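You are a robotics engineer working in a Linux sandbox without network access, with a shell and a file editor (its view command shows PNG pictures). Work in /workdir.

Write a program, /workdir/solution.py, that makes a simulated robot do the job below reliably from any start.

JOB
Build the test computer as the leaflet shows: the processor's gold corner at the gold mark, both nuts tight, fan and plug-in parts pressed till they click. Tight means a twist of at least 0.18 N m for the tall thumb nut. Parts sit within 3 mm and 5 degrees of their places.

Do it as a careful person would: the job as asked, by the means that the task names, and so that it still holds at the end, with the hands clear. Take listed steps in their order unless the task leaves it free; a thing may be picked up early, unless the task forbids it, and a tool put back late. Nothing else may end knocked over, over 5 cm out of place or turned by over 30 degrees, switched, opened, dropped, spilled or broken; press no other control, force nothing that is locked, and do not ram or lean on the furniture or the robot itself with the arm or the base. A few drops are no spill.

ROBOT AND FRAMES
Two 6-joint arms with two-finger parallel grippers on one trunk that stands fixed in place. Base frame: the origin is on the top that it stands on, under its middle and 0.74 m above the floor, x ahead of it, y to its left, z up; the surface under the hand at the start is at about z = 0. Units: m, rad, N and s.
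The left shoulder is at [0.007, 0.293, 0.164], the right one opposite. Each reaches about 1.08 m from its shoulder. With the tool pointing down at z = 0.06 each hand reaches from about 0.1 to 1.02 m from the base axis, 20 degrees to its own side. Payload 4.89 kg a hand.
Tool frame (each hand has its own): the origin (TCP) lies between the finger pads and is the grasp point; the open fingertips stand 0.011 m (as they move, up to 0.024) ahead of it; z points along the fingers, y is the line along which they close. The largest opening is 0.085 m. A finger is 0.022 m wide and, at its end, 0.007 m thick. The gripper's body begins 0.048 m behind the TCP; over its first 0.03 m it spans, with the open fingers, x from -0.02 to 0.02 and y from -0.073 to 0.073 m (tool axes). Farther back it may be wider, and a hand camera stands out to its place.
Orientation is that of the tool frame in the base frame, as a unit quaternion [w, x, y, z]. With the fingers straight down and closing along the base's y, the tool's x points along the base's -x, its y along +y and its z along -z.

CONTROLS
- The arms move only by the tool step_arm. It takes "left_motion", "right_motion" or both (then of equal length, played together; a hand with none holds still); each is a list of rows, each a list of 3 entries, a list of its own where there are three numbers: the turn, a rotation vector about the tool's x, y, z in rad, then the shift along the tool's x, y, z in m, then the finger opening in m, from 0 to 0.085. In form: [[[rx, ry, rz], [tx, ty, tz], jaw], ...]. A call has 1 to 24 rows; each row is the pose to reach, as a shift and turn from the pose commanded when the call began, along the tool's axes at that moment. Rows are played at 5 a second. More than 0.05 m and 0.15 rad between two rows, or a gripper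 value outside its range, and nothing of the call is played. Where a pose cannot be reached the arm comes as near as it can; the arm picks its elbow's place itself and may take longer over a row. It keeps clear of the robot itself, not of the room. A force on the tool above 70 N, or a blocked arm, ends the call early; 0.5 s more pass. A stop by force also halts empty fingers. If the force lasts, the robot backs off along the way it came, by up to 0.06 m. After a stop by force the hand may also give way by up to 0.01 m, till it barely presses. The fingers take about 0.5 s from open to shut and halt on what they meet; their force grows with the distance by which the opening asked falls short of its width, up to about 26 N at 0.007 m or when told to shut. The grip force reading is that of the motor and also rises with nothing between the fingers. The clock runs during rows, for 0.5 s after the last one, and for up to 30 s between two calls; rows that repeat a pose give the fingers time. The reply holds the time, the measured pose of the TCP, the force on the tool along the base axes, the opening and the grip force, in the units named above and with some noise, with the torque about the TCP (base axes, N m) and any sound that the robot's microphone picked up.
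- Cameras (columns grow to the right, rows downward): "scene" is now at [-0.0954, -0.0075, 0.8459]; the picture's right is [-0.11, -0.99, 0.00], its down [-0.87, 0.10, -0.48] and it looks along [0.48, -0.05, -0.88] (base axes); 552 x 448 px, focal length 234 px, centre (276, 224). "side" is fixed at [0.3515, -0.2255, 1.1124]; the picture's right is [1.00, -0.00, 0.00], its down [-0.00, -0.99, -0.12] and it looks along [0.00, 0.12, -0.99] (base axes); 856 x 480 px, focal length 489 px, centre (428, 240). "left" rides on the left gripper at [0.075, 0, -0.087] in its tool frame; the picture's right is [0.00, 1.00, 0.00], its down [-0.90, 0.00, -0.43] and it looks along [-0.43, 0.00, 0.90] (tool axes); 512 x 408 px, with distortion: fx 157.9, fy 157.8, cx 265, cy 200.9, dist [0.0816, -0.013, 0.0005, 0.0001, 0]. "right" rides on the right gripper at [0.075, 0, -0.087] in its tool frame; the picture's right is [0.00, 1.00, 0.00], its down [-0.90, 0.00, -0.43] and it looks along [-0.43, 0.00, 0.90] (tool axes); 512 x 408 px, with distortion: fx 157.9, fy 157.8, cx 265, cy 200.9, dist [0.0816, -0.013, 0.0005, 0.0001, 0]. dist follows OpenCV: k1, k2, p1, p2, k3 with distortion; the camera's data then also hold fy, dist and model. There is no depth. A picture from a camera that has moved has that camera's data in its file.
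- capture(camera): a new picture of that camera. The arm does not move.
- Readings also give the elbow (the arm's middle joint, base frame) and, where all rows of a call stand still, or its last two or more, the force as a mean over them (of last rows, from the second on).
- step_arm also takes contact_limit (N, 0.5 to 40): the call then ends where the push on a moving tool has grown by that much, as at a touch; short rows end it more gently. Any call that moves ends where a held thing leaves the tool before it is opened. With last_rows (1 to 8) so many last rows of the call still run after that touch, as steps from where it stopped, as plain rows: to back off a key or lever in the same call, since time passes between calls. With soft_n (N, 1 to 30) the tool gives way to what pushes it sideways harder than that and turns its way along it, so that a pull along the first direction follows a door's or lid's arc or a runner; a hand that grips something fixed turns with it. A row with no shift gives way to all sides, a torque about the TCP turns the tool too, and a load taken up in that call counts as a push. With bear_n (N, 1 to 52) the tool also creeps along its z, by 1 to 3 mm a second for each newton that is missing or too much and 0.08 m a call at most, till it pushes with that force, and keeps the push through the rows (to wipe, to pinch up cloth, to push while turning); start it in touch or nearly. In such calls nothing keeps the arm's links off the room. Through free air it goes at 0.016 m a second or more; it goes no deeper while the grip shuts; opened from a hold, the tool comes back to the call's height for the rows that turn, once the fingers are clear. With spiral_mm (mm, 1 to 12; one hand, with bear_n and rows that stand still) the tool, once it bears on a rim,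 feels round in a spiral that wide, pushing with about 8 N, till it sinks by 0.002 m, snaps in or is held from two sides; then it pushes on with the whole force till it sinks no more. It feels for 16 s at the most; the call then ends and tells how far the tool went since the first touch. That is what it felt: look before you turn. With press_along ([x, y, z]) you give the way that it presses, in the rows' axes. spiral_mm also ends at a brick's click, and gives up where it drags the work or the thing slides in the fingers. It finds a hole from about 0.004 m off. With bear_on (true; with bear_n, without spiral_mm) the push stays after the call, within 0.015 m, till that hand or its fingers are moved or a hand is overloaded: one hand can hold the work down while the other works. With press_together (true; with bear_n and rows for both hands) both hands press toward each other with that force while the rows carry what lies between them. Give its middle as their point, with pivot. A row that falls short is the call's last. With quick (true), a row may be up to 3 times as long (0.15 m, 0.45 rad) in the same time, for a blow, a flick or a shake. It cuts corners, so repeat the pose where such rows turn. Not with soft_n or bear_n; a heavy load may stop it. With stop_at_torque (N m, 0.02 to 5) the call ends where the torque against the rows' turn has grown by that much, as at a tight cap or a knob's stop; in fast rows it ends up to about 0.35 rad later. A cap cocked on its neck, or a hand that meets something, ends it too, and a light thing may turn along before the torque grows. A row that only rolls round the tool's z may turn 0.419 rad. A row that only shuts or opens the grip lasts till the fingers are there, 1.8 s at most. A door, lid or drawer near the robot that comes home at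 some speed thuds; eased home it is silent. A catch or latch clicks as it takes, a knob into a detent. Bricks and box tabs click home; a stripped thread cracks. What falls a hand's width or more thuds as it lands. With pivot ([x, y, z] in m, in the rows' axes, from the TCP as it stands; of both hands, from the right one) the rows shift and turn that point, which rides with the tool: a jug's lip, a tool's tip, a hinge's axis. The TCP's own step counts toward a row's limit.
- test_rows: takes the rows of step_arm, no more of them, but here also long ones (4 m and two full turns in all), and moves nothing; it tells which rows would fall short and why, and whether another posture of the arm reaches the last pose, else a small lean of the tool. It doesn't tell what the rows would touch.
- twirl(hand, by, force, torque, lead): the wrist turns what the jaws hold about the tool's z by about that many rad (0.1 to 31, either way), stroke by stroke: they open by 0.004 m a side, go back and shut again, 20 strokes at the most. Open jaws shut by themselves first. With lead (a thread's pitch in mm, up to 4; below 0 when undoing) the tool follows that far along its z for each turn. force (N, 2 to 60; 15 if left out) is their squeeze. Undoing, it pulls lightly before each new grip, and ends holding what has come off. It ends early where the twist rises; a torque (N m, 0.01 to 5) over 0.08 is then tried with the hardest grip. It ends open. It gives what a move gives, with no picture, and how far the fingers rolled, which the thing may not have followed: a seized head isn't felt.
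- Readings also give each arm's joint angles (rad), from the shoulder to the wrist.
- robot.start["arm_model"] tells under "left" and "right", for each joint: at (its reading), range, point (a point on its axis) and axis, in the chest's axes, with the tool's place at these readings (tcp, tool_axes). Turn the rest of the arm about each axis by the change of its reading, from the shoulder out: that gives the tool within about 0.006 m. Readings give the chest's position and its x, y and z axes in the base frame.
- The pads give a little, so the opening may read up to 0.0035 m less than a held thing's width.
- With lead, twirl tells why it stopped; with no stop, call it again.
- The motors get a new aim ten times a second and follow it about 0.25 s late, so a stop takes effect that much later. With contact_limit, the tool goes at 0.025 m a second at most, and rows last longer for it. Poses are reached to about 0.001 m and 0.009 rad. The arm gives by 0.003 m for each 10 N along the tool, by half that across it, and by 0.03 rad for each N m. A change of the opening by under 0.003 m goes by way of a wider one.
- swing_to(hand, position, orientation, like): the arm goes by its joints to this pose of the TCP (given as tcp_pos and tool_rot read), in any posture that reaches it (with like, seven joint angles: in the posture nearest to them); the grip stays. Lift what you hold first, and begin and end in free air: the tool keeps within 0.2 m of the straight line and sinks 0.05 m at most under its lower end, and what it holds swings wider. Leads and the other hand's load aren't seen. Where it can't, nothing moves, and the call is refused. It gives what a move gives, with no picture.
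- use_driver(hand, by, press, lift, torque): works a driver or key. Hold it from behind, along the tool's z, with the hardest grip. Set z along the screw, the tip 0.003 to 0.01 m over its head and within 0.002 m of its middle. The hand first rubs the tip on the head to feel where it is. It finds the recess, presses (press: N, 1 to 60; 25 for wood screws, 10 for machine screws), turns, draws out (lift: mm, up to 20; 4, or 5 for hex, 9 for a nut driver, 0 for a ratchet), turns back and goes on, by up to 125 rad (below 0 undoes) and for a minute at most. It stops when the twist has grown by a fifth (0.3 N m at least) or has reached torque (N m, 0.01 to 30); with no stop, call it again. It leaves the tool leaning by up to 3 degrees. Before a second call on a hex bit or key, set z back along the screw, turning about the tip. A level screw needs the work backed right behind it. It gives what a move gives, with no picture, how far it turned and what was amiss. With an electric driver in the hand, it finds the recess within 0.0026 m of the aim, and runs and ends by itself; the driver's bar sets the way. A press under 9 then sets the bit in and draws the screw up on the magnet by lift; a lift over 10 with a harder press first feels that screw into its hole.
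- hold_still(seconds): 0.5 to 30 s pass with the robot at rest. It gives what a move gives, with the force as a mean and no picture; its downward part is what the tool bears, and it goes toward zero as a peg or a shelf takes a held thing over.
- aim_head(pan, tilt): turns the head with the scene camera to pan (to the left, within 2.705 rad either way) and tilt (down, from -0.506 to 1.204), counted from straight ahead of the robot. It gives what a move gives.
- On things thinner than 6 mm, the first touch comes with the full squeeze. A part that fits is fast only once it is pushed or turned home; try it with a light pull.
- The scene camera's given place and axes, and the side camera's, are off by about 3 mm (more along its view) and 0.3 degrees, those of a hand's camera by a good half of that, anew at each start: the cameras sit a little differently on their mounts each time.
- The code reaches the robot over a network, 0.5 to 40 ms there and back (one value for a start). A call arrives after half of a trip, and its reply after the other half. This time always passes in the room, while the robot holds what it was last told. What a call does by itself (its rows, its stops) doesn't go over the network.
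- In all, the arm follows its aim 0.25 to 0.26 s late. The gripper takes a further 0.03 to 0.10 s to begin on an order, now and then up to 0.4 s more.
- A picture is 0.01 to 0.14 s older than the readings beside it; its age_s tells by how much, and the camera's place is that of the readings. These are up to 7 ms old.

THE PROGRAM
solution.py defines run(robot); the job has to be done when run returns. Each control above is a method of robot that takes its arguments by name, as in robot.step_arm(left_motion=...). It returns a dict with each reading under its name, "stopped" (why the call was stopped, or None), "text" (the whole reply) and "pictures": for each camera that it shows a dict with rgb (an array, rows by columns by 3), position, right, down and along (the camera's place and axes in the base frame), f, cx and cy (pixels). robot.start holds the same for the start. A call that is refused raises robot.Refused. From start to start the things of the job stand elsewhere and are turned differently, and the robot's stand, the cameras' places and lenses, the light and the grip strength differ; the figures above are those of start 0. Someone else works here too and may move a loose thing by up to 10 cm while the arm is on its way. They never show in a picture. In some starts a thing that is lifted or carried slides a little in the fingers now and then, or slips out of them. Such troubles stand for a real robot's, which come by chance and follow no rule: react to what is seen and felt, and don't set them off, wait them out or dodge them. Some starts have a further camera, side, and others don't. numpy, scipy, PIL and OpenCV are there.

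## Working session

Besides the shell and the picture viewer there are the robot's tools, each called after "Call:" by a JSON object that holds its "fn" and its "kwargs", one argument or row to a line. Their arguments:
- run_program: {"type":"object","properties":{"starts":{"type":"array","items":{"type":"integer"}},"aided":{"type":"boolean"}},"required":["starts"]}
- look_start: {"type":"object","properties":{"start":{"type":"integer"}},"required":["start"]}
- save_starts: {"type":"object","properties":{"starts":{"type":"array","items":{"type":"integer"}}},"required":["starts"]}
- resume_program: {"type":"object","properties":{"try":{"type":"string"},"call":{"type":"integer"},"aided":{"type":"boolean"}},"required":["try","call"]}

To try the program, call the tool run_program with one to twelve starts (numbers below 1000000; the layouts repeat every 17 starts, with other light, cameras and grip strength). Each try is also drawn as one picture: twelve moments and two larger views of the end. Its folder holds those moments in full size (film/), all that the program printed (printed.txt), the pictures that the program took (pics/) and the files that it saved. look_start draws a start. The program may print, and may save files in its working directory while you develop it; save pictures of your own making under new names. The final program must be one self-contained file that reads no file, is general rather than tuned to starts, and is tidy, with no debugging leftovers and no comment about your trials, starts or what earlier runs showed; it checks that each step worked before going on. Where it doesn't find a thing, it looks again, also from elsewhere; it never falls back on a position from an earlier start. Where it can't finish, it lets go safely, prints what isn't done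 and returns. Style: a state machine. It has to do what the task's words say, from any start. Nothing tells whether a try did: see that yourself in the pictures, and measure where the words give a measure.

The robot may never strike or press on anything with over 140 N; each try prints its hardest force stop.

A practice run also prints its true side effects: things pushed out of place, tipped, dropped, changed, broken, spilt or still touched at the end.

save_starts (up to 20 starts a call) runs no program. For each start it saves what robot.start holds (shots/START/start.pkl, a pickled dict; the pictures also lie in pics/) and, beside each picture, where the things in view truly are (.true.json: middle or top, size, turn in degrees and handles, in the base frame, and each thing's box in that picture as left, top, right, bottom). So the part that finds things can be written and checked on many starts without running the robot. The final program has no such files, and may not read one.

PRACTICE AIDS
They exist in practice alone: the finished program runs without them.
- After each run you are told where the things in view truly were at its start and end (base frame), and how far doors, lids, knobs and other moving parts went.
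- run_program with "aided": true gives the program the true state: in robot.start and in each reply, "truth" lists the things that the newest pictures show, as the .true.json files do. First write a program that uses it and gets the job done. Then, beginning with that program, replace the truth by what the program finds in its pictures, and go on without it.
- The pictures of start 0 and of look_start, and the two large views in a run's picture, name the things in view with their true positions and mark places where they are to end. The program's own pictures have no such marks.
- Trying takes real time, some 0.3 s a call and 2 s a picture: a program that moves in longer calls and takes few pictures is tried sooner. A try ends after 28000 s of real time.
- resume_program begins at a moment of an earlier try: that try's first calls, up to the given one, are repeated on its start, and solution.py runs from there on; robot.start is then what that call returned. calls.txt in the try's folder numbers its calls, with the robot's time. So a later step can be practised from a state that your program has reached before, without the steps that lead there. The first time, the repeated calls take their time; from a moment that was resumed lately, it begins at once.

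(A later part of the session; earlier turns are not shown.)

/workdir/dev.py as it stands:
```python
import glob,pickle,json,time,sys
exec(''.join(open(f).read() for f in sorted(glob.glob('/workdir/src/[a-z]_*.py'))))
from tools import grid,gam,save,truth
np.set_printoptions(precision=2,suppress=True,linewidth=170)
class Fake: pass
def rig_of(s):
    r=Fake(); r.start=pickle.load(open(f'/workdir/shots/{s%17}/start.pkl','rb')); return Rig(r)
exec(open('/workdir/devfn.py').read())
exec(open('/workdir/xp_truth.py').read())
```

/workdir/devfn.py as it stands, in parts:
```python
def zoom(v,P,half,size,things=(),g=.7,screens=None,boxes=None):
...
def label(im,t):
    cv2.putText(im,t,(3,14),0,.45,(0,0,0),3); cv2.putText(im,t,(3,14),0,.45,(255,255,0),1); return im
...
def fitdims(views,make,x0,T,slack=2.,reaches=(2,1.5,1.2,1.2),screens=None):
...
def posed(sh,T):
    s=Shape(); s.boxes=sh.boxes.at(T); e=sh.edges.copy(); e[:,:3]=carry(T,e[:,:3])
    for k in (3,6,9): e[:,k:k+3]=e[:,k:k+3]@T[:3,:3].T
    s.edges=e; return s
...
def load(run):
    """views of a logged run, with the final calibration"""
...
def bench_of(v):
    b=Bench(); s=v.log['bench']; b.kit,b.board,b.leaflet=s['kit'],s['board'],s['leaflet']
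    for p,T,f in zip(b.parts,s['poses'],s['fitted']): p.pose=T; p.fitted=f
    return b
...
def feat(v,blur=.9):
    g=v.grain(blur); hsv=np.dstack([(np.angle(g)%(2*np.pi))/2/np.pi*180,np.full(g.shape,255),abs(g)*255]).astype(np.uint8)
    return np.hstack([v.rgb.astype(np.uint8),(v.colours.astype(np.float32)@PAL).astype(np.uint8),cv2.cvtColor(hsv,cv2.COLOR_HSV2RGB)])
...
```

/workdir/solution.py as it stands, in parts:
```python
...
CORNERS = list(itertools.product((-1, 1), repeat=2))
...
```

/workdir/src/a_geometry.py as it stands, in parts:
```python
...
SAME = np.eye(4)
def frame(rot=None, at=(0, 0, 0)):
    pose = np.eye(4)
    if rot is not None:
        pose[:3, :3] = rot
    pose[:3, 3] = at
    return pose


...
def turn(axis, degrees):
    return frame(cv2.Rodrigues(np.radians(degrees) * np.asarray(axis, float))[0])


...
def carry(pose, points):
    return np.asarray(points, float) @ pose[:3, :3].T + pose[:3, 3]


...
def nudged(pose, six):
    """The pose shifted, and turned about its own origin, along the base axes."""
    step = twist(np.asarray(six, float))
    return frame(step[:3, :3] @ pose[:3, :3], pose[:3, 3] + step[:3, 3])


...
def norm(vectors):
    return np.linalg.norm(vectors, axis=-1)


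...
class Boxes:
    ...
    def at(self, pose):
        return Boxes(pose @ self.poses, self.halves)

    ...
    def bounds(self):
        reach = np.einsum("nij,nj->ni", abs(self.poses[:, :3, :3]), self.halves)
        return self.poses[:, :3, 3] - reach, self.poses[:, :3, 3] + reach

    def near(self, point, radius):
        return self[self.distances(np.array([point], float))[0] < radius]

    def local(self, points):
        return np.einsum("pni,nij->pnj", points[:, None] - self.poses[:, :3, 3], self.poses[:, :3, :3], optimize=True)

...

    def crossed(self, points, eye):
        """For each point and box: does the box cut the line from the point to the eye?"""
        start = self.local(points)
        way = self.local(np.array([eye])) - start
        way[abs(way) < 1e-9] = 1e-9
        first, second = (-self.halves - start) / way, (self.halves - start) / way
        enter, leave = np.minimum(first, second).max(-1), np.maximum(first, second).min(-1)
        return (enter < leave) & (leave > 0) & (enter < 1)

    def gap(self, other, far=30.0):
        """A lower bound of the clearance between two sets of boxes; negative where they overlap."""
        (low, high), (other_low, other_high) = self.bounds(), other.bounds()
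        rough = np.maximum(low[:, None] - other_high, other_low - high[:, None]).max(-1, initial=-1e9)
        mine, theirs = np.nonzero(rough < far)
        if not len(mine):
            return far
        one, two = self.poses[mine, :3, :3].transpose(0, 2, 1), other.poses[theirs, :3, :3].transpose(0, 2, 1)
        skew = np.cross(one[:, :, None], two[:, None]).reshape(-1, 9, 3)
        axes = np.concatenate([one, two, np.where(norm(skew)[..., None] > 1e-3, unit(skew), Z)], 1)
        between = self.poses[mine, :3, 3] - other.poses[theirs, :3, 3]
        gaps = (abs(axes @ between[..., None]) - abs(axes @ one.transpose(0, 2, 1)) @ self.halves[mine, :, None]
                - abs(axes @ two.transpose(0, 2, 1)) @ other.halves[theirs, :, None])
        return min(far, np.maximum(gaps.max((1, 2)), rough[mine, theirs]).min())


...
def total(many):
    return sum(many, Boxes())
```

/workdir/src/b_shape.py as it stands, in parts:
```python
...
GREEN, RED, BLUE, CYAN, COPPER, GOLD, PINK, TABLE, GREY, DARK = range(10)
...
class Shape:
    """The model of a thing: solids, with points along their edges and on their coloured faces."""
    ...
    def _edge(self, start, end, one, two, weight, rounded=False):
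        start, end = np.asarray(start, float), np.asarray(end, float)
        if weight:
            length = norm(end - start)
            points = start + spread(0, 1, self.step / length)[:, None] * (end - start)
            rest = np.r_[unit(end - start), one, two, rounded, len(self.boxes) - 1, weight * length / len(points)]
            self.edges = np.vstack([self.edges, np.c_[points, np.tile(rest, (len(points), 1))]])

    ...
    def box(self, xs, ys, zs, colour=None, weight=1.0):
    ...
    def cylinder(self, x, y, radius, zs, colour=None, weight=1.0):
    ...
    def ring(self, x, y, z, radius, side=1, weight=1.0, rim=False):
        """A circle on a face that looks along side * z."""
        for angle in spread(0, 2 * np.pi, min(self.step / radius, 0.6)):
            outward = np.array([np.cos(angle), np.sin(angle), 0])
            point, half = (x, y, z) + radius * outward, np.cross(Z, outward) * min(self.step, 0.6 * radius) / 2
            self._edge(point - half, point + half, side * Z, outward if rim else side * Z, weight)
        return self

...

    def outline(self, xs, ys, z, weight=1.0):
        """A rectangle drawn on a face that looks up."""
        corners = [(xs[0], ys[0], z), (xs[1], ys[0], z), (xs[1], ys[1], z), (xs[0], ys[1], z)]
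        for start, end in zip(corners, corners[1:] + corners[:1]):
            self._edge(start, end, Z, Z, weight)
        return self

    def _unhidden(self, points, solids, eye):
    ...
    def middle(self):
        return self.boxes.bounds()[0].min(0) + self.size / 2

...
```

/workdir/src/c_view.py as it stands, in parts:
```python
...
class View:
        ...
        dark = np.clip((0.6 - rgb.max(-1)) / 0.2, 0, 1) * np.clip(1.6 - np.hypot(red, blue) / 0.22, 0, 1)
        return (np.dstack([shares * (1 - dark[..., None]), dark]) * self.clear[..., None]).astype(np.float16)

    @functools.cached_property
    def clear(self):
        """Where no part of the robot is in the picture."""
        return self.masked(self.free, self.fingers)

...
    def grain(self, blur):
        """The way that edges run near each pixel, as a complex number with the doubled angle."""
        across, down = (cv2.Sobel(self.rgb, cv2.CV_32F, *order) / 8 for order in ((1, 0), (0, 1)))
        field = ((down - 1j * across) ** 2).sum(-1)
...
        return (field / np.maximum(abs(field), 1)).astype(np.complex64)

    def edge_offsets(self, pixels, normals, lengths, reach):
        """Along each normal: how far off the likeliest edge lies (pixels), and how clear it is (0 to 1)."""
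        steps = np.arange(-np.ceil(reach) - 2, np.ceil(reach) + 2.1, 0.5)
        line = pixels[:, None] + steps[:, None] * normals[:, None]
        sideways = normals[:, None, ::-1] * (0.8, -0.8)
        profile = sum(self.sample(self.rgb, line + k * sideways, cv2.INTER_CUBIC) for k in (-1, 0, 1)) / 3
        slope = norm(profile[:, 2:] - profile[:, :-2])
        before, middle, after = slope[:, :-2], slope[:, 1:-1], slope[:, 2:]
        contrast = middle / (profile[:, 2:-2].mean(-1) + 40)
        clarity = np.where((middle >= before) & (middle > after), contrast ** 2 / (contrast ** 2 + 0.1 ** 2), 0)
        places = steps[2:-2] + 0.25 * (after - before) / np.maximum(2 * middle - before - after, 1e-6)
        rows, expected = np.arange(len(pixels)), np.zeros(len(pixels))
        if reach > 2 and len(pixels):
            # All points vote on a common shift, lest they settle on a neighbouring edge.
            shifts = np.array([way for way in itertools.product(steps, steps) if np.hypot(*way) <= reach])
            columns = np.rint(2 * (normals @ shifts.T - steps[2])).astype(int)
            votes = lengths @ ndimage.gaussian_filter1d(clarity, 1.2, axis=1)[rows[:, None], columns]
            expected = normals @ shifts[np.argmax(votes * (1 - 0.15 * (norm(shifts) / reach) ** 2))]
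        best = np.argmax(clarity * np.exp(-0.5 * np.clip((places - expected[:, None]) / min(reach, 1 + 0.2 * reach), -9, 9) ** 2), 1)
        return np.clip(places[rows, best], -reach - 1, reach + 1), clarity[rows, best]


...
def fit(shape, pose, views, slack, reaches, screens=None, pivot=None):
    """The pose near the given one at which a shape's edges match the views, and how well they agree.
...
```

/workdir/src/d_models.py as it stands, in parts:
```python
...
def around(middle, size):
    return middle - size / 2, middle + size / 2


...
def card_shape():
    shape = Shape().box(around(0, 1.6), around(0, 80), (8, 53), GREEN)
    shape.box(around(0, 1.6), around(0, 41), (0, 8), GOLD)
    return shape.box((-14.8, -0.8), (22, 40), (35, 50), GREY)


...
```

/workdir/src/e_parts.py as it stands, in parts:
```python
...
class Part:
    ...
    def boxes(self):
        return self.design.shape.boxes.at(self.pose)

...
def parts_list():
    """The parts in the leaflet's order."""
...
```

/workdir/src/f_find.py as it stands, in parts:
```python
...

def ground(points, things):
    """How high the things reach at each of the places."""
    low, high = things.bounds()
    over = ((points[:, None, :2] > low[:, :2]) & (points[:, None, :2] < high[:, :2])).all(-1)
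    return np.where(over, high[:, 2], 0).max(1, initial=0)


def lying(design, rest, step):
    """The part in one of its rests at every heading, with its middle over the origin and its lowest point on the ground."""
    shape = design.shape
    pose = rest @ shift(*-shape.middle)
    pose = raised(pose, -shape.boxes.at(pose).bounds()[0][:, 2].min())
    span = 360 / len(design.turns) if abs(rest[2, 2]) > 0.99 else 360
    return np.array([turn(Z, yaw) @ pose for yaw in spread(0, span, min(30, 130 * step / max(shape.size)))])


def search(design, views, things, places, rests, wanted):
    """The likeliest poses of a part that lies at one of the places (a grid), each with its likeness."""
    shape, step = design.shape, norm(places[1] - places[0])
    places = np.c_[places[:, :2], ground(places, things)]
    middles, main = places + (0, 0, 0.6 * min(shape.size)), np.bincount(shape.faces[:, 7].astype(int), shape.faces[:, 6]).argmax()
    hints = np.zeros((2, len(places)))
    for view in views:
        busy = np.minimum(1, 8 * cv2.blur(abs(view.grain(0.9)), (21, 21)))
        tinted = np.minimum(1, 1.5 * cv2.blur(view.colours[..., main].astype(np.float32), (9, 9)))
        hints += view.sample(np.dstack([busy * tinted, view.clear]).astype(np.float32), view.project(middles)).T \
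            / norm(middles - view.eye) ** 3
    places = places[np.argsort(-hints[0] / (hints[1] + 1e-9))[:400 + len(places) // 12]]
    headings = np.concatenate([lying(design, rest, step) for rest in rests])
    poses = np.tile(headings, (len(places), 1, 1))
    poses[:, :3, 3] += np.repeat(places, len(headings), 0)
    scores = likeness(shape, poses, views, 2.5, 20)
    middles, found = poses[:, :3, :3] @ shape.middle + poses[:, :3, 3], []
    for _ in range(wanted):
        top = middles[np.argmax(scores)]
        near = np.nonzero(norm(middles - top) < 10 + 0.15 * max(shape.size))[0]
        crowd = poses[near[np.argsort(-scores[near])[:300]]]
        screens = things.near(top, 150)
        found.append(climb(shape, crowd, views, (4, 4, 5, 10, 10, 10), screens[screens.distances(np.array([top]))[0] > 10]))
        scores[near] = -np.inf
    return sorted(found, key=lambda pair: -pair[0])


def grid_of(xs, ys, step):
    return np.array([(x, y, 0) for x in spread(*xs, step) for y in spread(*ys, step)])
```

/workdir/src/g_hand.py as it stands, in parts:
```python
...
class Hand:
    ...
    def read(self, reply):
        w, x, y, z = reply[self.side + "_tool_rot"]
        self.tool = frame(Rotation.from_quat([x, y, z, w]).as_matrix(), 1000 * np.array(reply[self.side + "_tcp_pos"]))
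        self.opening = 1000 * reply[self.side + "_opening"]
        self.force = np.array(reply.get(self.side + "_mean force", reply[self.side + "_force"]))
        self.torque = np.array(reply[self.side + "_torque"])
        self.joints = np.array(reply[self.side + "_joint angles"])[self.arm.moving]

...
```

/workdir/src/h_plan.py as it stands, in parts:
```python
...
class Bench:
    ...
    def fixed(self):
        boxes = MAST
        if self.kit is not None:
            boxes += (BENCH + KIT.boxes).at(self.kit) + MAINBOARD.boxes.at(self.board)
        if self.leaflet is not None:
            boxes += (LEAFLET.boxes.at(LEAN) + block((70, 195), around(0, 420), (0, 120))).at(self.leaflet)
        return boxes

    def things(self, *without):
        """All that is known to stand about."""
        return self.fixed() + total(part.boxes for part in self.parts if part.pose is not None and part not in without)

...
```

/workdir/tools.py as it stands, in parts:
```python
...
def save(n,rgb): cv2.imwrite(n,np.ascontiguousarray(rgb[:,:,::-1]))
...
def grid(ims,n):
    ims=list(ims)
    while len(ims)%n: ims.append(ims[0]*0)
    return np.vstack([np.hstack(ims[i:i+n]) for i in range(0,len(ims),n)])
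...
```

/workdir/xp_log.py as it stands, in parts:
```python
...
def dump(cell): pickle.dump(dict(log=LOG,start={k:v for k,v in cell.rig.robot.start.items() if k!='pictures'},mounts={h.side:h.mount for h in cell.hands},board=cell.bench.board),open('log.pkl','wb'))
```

View /workdir/v/a.png

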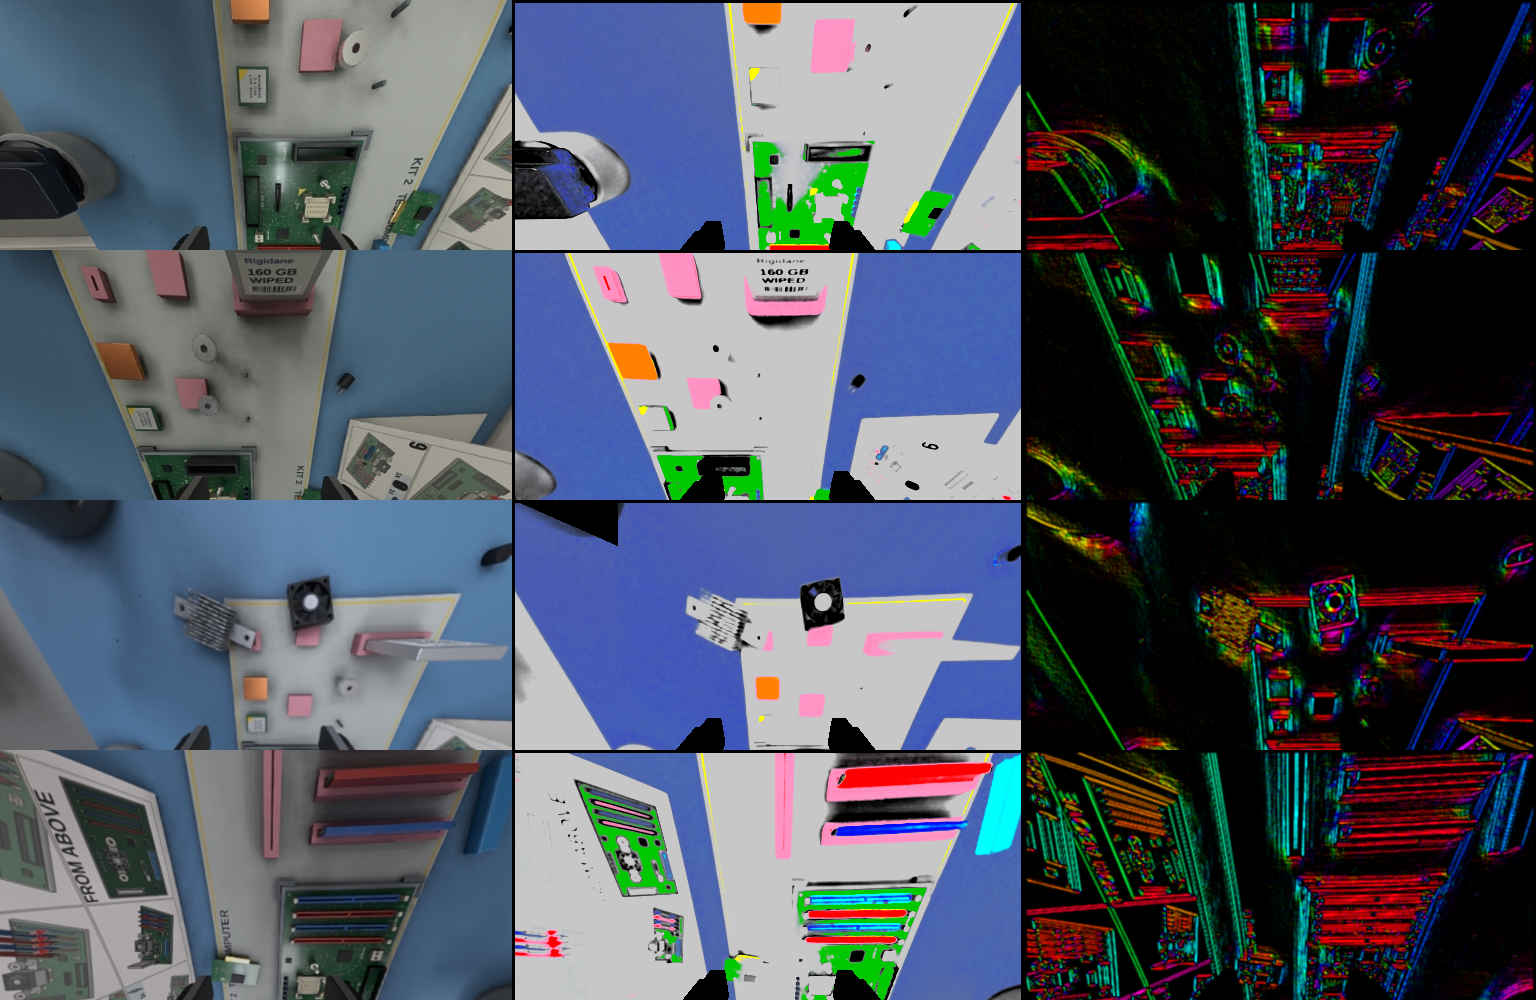

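```bash
cd /workdir && python3 - <<'E'
s=open('src/c_view.py').read()
a=s.index("        across, down = (cv2.Sobel"); b=s.index("    def edge_offsets(")
s=s[:a]+'''        across, down = (cv2.Sobel(self.rgb, cv2.CV_32F, *order) / 8 for order in ((1, 0), (0, 1)))
        field = ((down - 1j * across) ** 2).sum(-1)
        strength = np.sqrt(abs(field)) / (cv2.blur(self.rgb.mean(-1), (3, 3)) + 40)
        ridge = np.maximum(strength - 0.8 * cv2.GaussianBlur(strength, (0, 0), 2.0), 0)
        field *= self.clear * ridge / np.hypot(cv2.dilate(ridge, np.ones((5, 5))), 0.025) / (abs(field) + 1e-6)
        field = np.hypot(1, blur / 0.7) * ndimage.gaussian_filter(field, blur)
        return (field / np.maximum(abs(field), 1)).astype(np.complex64)

'''+s[b:]
s=s.replace('''    @functools.lru_cache(maxsize=60)
    def grain''','''    @functools.lru_cache(maxsize=64)
    def grain''')
open('src/c_view.py','w').write(s)
E
cat > q5.py <<'E'
from dev import *
V,rig,d=load('006_start13'); W=[v for v in V if v.tag=='survey']
a=[feat(W[i],.7)[:250,1024:] for i in (1,2)]
V,rig,d=load('006_start6'); W=[v for v in V if v.tag=='survey']
a+=[feat(W[i],.7)[:250,1024:] for i in (3,6)]
save('v/a.png',grid(a,2))
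ims=[]
for s,name,k in ((13,'network card',0),(13,'network card',1),(7,'network card',0),(10,'network card',0),(10,'network card',1),(15,'network card',0),(2,'cooler',0),(14,'cooler',1),(10,'nut 1',0),(13,'nut 1',1),(6,'buzzer',0),(10,'buzzer',0)):
    V,rig,d=load(f'006_start{s}'); v=[v for v in V if v.tag==name][k]; p=[p for p in bench_of(v).parts if p.name==name][0]
    ims.append(label(zoom(v,p.middle,.5*max(p.design.size)+8,380),f'{s} {name}'))
save('v/b.png',grid(ims,4))
E
python3 q5.py
```

```text
(no output)
```

View /workdir/v/a.png

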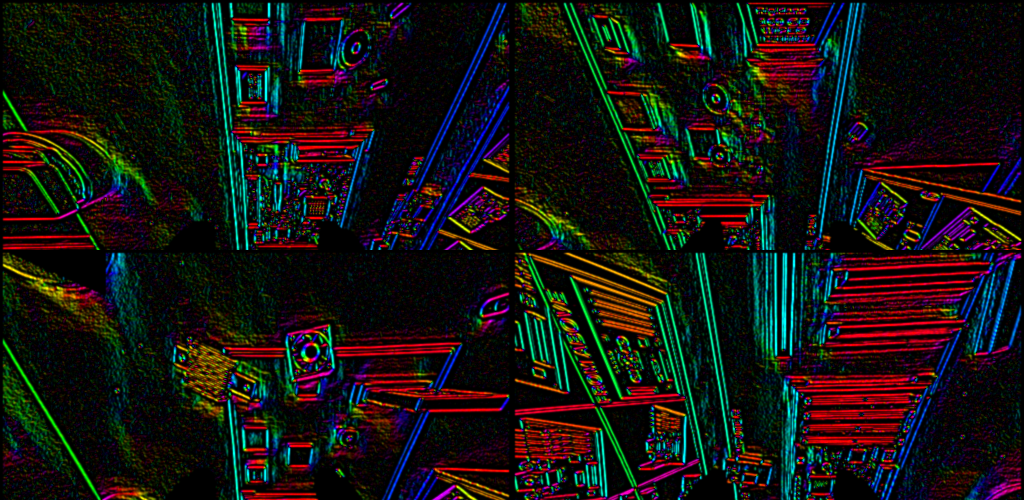

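View /workdir/v/b.png

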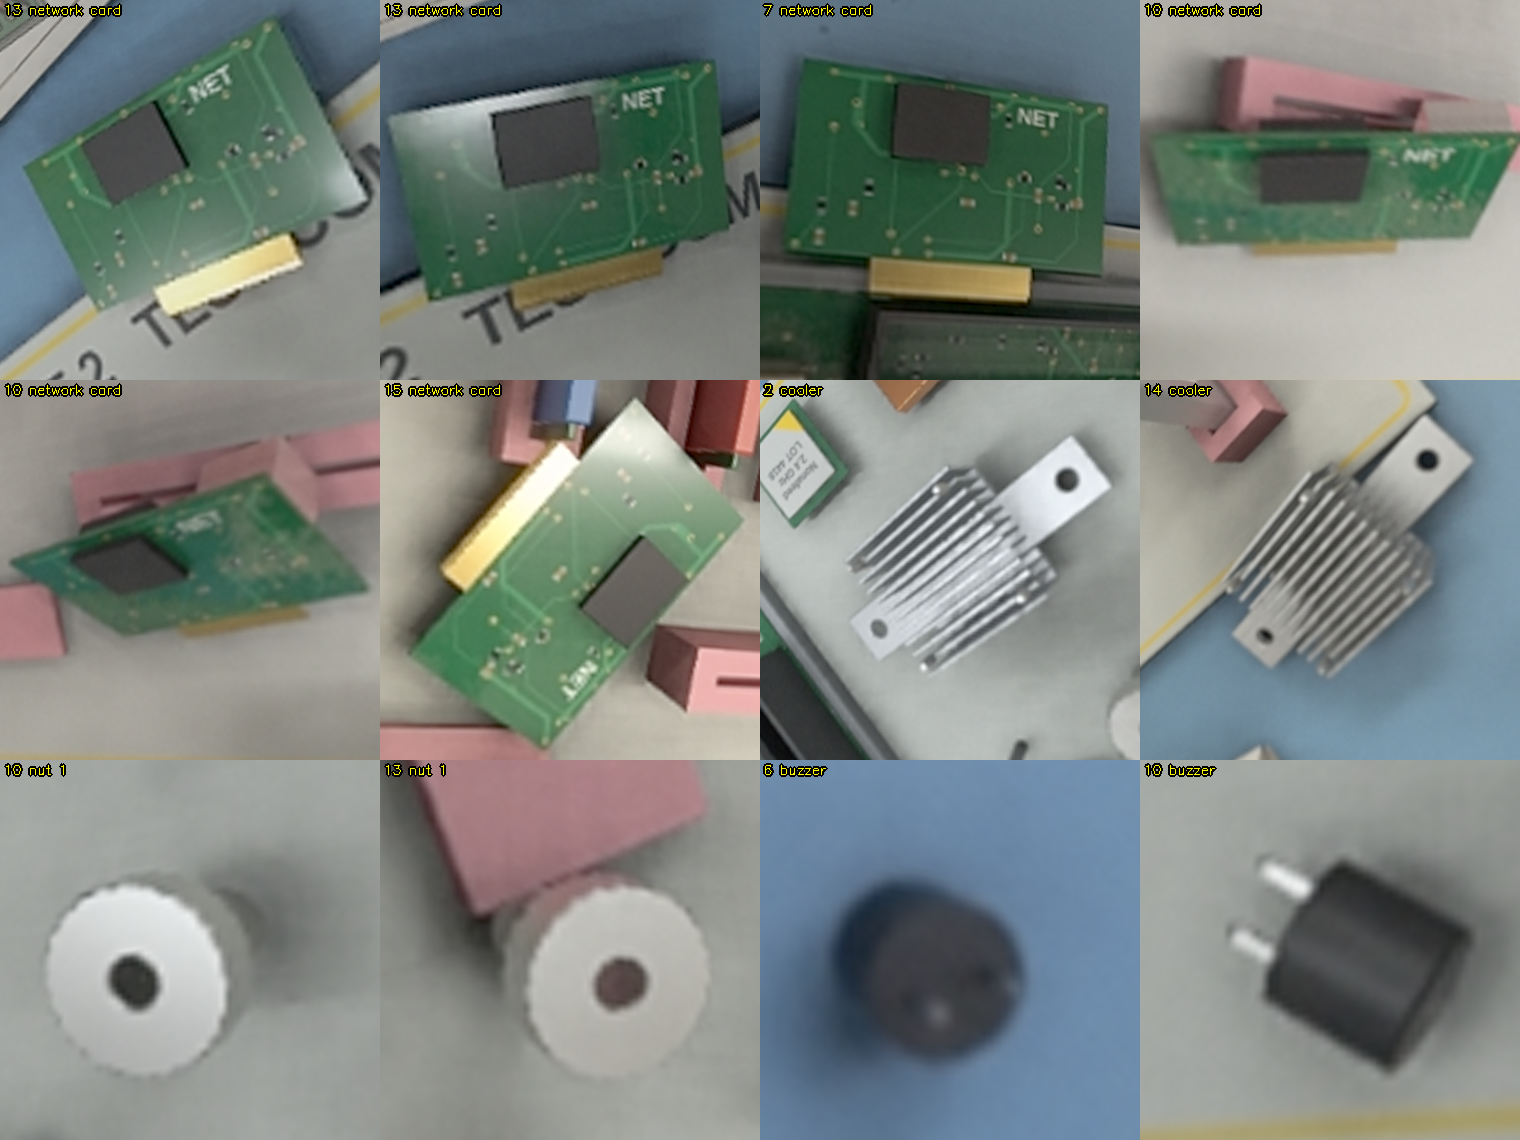

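```bash
cd /workdir && python3 - <<'E'
s=open('src/a_geometry.py').read()
a=s.index("    def crossed("); b=s.index("    def gap(")
s=s[:a]+'''    def exits(self, points, eye):
        """For each point and box: at what share of the line from the point to the eye it leaves the box; 0 if it misses it."""
        start = self.local(points)
        way = self.local(np.array([eye], float)) - start
        way[abs(way) < 1e-9] = 1e-9
        first, second = (-self.halves - start) / way, (self.halves - start) / way
        enter, leave = np.minimum(first, second).max(-1), np.maximum(first, second).min(-1)
        return np.where((enter < leave) & (leave > 0) & (enter < 1), leave, 0)

    def crossed(self, points, eye):
        return self.exits(points, eye) > 0

    def heights(self, points):
        """How far the boxes reach above each of the points."""
        return np.concatenate([1e6 * self.exits(some, (0, 0, 1e6)).max(1, initial=0)
                               for some in np.array_split(points, len(points) // 2000 + 1)])

'''+s[b:]
open('src/a_geometry.py','w').write(s)
s=open('src/f_find.py').read()
a=s.index("def ground("); b=s.index("def lying(")
s=s[:a]+s[b:]
s=s.replace("    places = np.c_[places[:, :2], ground(places, things)]\n","    places = places + things.heights(places)[:, None] * Z\n    places = places[places[:, 2] < 80]\n")
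s=s.replace("shape, step = design.shape, norm(places[1] - places[0])","shape = design.shape").replace("lying(design, rest, step)","lying(design, rest)").replace("min(30, 130 * step / max(shape.size))","min(30, 900 / max(shape.size))")
s=s.replace("one of the places (a grid)","one of the places")
open('src/f_find.py','w').write(s)
s=open('src/c_view.py').read().replace("np.ones((5, 5))), 0.025)","np.ones((5, 5))), 0.03)")
open('src/c_view.py','w').write(s)
s=open('src/b_shape.py').read()
s=s.replace('''    def outline(self, xs, ys, z, weight=1.0):
        """A rectangle drawn on a face that looks up."""
        corners = [(xs[0], ys[0], z), (xs[1], ys[0], z), (xs[1], ys[1], z), (xs[0], ys[1], z)]
        for start, end in zip(corners, corners[1:] + corners[:1]):
            self._edge(start, end, Z, Z, weight)
        return self
''','''    def line(self, start, end, weight=1.0):
        """A line drawn on a face that looks up."""
        self._edge(start, end, Z, Z, weight)
        return self

    def outline(self, xs, ys, z):
        corners = [(xs[0], ys[0], z), (xs[1], ys[0], z), (xs[1], ys[1], z), (xs[0], ys[1], z)]
        for start, end in zip(corners, corners[1:] + corners[:1]):
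            self.line(start, end)
        return self
''')
open('src/b_shape.py','w').write(s)
s=open('src/d_models.py').read()
s=s.replace('''    return shape.box((-14.8, -0.8), (22, 40), (35, 50), GREY)''','''    return shape.box((-2.3, 2.3), (-18, 6), (33, 52), DARK).box((-14.8, -0.8), (22, 40), (35, 50), GREY)''')
open('src/d_models.py','w').write(s)
E
cat > q6.py <<'E'
from dev import *
S=(0,2,5,6,7,10,11,13,14,15); out={}
for s in S:
    V,rig,d=load(f'006_start{s}'); line=[]
    for name in ('network card','cooler','nut 1','nut 2','buzzer','fan','battery'):
        W=[v for v in V if v.tag==name][-2:]; b=bench_of(W[0]); p=[p for p in b.parts if p.name==name][0]; things=b.fixed()+total(q.boxes for q in b.parts if q.holder is not None and not q.fitted)
        R=search(p.design,W,things,grid_of(around(p.middle[0],40),around(p.middle[1],40),4),p.design.rests[:2],2); a,T=R[0]
        T2,g=fit(p.design.shape,T,W,(2,2,2,5,5,5),(2,1.5,1.2,1.2),things.near(p.middle,120)); out[s,name]=T2
        tr=min(W[-1].log['truth'],key=lambda t:norm(np.array(t['centre'])*1e3-p.middle))
        line.append('%s %.2f/%.2f %.0f t%.0f/%d'%(name[:4],a,g,norm(carry(T2,p.design.middle)-np.array(tr['centre'])*1e3),np.degrees(np.arccos(T2[2,2])),tr['tilt']))
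    print(s,' | '.join(line))
pickle.dump(out,open('close.pkl','wb'))
E
export OMP_NUM_THREADS=1 OPENBLAS_NUM_THREADS=1; time python3 q6.py
```

```text
0 netw 1.09/0.71 2 t90/90 | cool 0.70/0.66 1 t3/0 | nut  1.09/0.73 1 t3/0 | nut  1.01/0.70 1 t3/0 | buzz 0.82/0.83 1 t92/91 | fan 1.24/0.85 1 t13/13 | batt 0.94/0.60 1 t1/0
2 netw 1.11/0.79 3 t89/90 | cool 0.80/0.53 2 t8/0 | nut  1.09/0.72 0 t0/0 | nut  1.14/0.74 1 t0/0 | buzz 0.65/0.62 1 t89/91 | fan 1.21/0.79 1 t15/15 | batt 1.20/0.67 1 t1/0
5 netw 0.98/0.67 2 t88/88 | cool 0.82/0.62 5 t3/6 | nut  1.02/0.73 0 t0/0 | nut  1.17/0.81 0 t1/0 | buzz 1.19/0.85 0 t92/91 | fan 1.22/0.74 1 t23/23 | batt 1.21/0.63 0 t1/0
6 netw 0.94/0.75 2 t90/90 | cool 0.78/0.61 3 t11/11 | nut  1.09/0.63 3 t1/0 | nut  1.09/0.56 3 t0/0 | buzz 0.73/0.46 3 t179/180 | fan 1.12/0.73 3 t23/23 | batt 1.08/0.49 0 t93/90
7 netw 1.16/0.76 2 t105/105 | cool 0.63/0.68 1 t3/0 | nut  1.07/0.69 1 t0/0 | nut  1.13/0.78 0 t0/0 | buzz 0.88/0.73 1 t89/91 | fan 1.15/0.82 0 t9/9 | batt 0.97/0.66 1 t9/0
10 netw 0.81/0.62 2 t48/48 | cool 0.72/0.59 6 t20/0 | nut  1.06/0.67 2 t5/0 | nut  1.05/0.71 0 t0/0 | buzz 1.00/0.84 1 t92/91 | fan 1.17/0.83 1 t10/10 | batt 0.88/0.60 0 t1/0
11 netw 0.92/0.69 2 t89/90 | cool 0.52/0.57 2 t11/0 | nut  1.00/0.69 0 t0/0 | nut  1.11/0.78 0 t0/0 | buzz 0.91/0.74 1 t90/91 | fan 1.25/0.76 1 t21/22 | batt 1.08/0.57 1 t2/0
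13 netw 0.87/0.75 1 t90/90 | cool 0.57/0.69 1 t13/10 | nut  1.07/0.78 0 t1/0 | nut  0.95/0.68 1 t1/0 | buzz 0.45/0.42 6 t176/91 | fan 1.17/0.82 0 t0/0 | batt 0.89/0.66 1 t4/0
14 netw 1.21/0.69 2 t90/90 | cool 0.83/0.63 1 t12/10 | nut  1.09/0.65 0 t0/0 | nut  1.30/0.79 0 t0/0 | buzz 1.08/0.74 0 t92/91 | fan 1.33/0.77 1 t16/16 | batt 0.99/0.53 1 t14/14
15 netw 0.96/0.84 2 t91/92 | cool 0.61/0.56 2 t15/6 | nut  1.01/0.65 0 t0/0 | nut  1.10/0.72 0 t0/0 | buzz 0.87/0.82 1 t92/91 | fan 1.21/0.81 1 t8/9 | batt 1.00/0.69 0 t4/4
real	1m11.456s
user	1m9.826s
sys	0m1.539s
```

```bash
cd /workdir && cat > q7.py <<'E'
from dev import *
C=pickle.load(open('close.pkl','rb')); ims=[]
def views(starts,name):
    W=[];T=[]
    for s in starts:
        V,rig,d=load(f'006_start{s}'); w=[v for v in V if v.tag==name][-2:]; W.append(w); T.append(C[s,name])
    return W,T
def joint(starts,name,make,x0,slack=1.5,flat=False):
    W,T=views(starts,name); x=np.array(x0,float)
    for it in range(3):
        sh=make(*x)
        if flat: T=[frame(turn(Z,np.degrees(np.arctan2(t[1,0],t[0,0])))[:3,:3],np.r_[carry(t,sh.middle)[:2],8*(t[2,3]>4)]) for t in T]
        T=[fit(sh,t,w,(2,2,.01,.01,.01,3) if flat else (2,2,2,3,3,3),(3,2,1.5,1.2))[0] for t,w in zip(T,W)]
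        x,e=fitdims(sum(W,[]),make,x,[t for t in T for _ in (0,1)],slack)
    print(name,x,e); return make(*x),W,T
def cooler(a,h,w,l,t,hy,hr,pp,ph):
    s=Shape(2).box(around(0,a),around(0,50),(0,h))
    for k in (-1,1): s.box(around(0,w),sorted((25*k,l*k)),(0,t)).ring(0,hy*k,t,hr)
    for i,j in CORNERS: s.cylinder(pp*i,pp*j,1.5,(30,ph),weight=.5)
    return s
sh,W,T=joint((0,2,7,10,11),'cooler',cooler,[50,30,22,57,4.8,47,3.8,20,37],flat=True)
for k,j in ((0,0),(1,1),(3,0)): ims.append(zoom(W[k][j],carry(T[k],sh.middle),55,520,[(sh,T[k])]))
V,rig,d=load('006_start0'); P=[p for p in parts_list() if p.name=='cooler'][0]
def held(v): return [h['tool']@h['carried'] for h in v.log['hands'].values() if h['part']][0]
X0=fitdims([V[i] for i in (37,38,39,40,41)],lambda *x: posed(sh,nudged(SAME,x)),[0]*6,[held(V[i]) for i in (37,38,39,40,41)],[3,3,3,5,5,5],(5,4,3,2,1.5))[0]
for i in (38,39,41): Tt=held(V[i])@nudged(SAME,X0); ims.append(zoom(V[i],carry(Tt,sh.middle),50,520,[(sh,Tt)]))
def card(a,z0,z1,tw,ct,c0,c1,c2,c3,j0,j1,j2,j3,jt):
    return Shape(2).box(around(0,1.6),around(0,a),(z0,z1)).box(around(0,1.6),around(0,tw),(0,z0)).box((-ct,ct),(c0,c1),(c2,c3)).box((-jt,-.8),(j0,j1),(j2,j3))
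sh,W,T=joint((0,2,5,7,10,11,13,14,15),'network card',card,[80,8,53,41,2.3,-18,6,33,52,22,40,35,50,14.8])
for k,j in ((4,0),(4,1),(3,1)): ims.append(zoom(W[k][j],carry(T[k],sh.middle),45,520,[(sh,T[k])]))
print([sh.boxes.at(t).bounds()[0][:,2].round(1).tolist() for t in T])
joint((0,2,5,7,10,11,13,14,15),'nut 2',lambda r,h0,h,r2,r3:Shape(1).cylinder(0,0,r,(h0,h)).cylinder(0,0,r2,(0,h0)).ring(0,0,h,r3),[12.7,28,38,6,3.5],flat=True)
joint((0,5,7,10,11,14,15),'buzzer',lambda r,a,b,p:Shape(1).cylinder(0,0,r,(a,b)).cylinder(0,p,.9,(0,a)).cylinder(0,-p,.9,(0,a)),[8.2,7.5,22.5,3.85])
joint((0,2,5,7,10,11,13,14,15),'fan',lambda a,c,h,r:Shape(2).box(around(0,a),around(0,a),(0,c)).ring(0,0,c,h).ring(0,0,c,r),[50,15,8.4,23.5])
joint((0,2,5,10,11,13),'battery',lambda a,b,c:Shape(2).box(around(0,a),around(0,b),(0,c)),[17.5,84.2,18.2],flat=True)
save('v/a.png',grid(ims,3))
E
time python3 q7.py
```

```text
cooler [50.17 30.37 21.59 56.77  5.09 46.98  3.78 20.13 38.35] 0.3
network card [ 80.07   8.    53.    40.09   2.41 -18.54   6.57  31.61  51.87  20.14  39.93  34.    49.92  12.6 ] 0.17
[[4.3, 6.9, 5.5, 0.4], [11.8, 14.2, 13.0, 7.7], [0.6, 5.6, 5.5, 5.9], [3.6, 17.9, 5.0, 0.5], [7.5, 7.3, 27.8, 32.4], [4.2, 6.8, 5.4, 0.4], [8.1, 9.6, 8.0, 0.6], [12.5, 15.1, 13.6, 8.4], [20.2, 22.3, 20.3, 8.5]]
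nut 2 [12.37 27.45 38.16  5.77  3.48] 0.19
buzzer [ 8.22  7.64 22.28  3.98] 0.19
fan [49.75 15.22  8.04 23.05] 0.13
battery [16.91 83.43 19.91] 0.36
real	0m23.235s
user	0m21.744s
sys	0m1.704s
```

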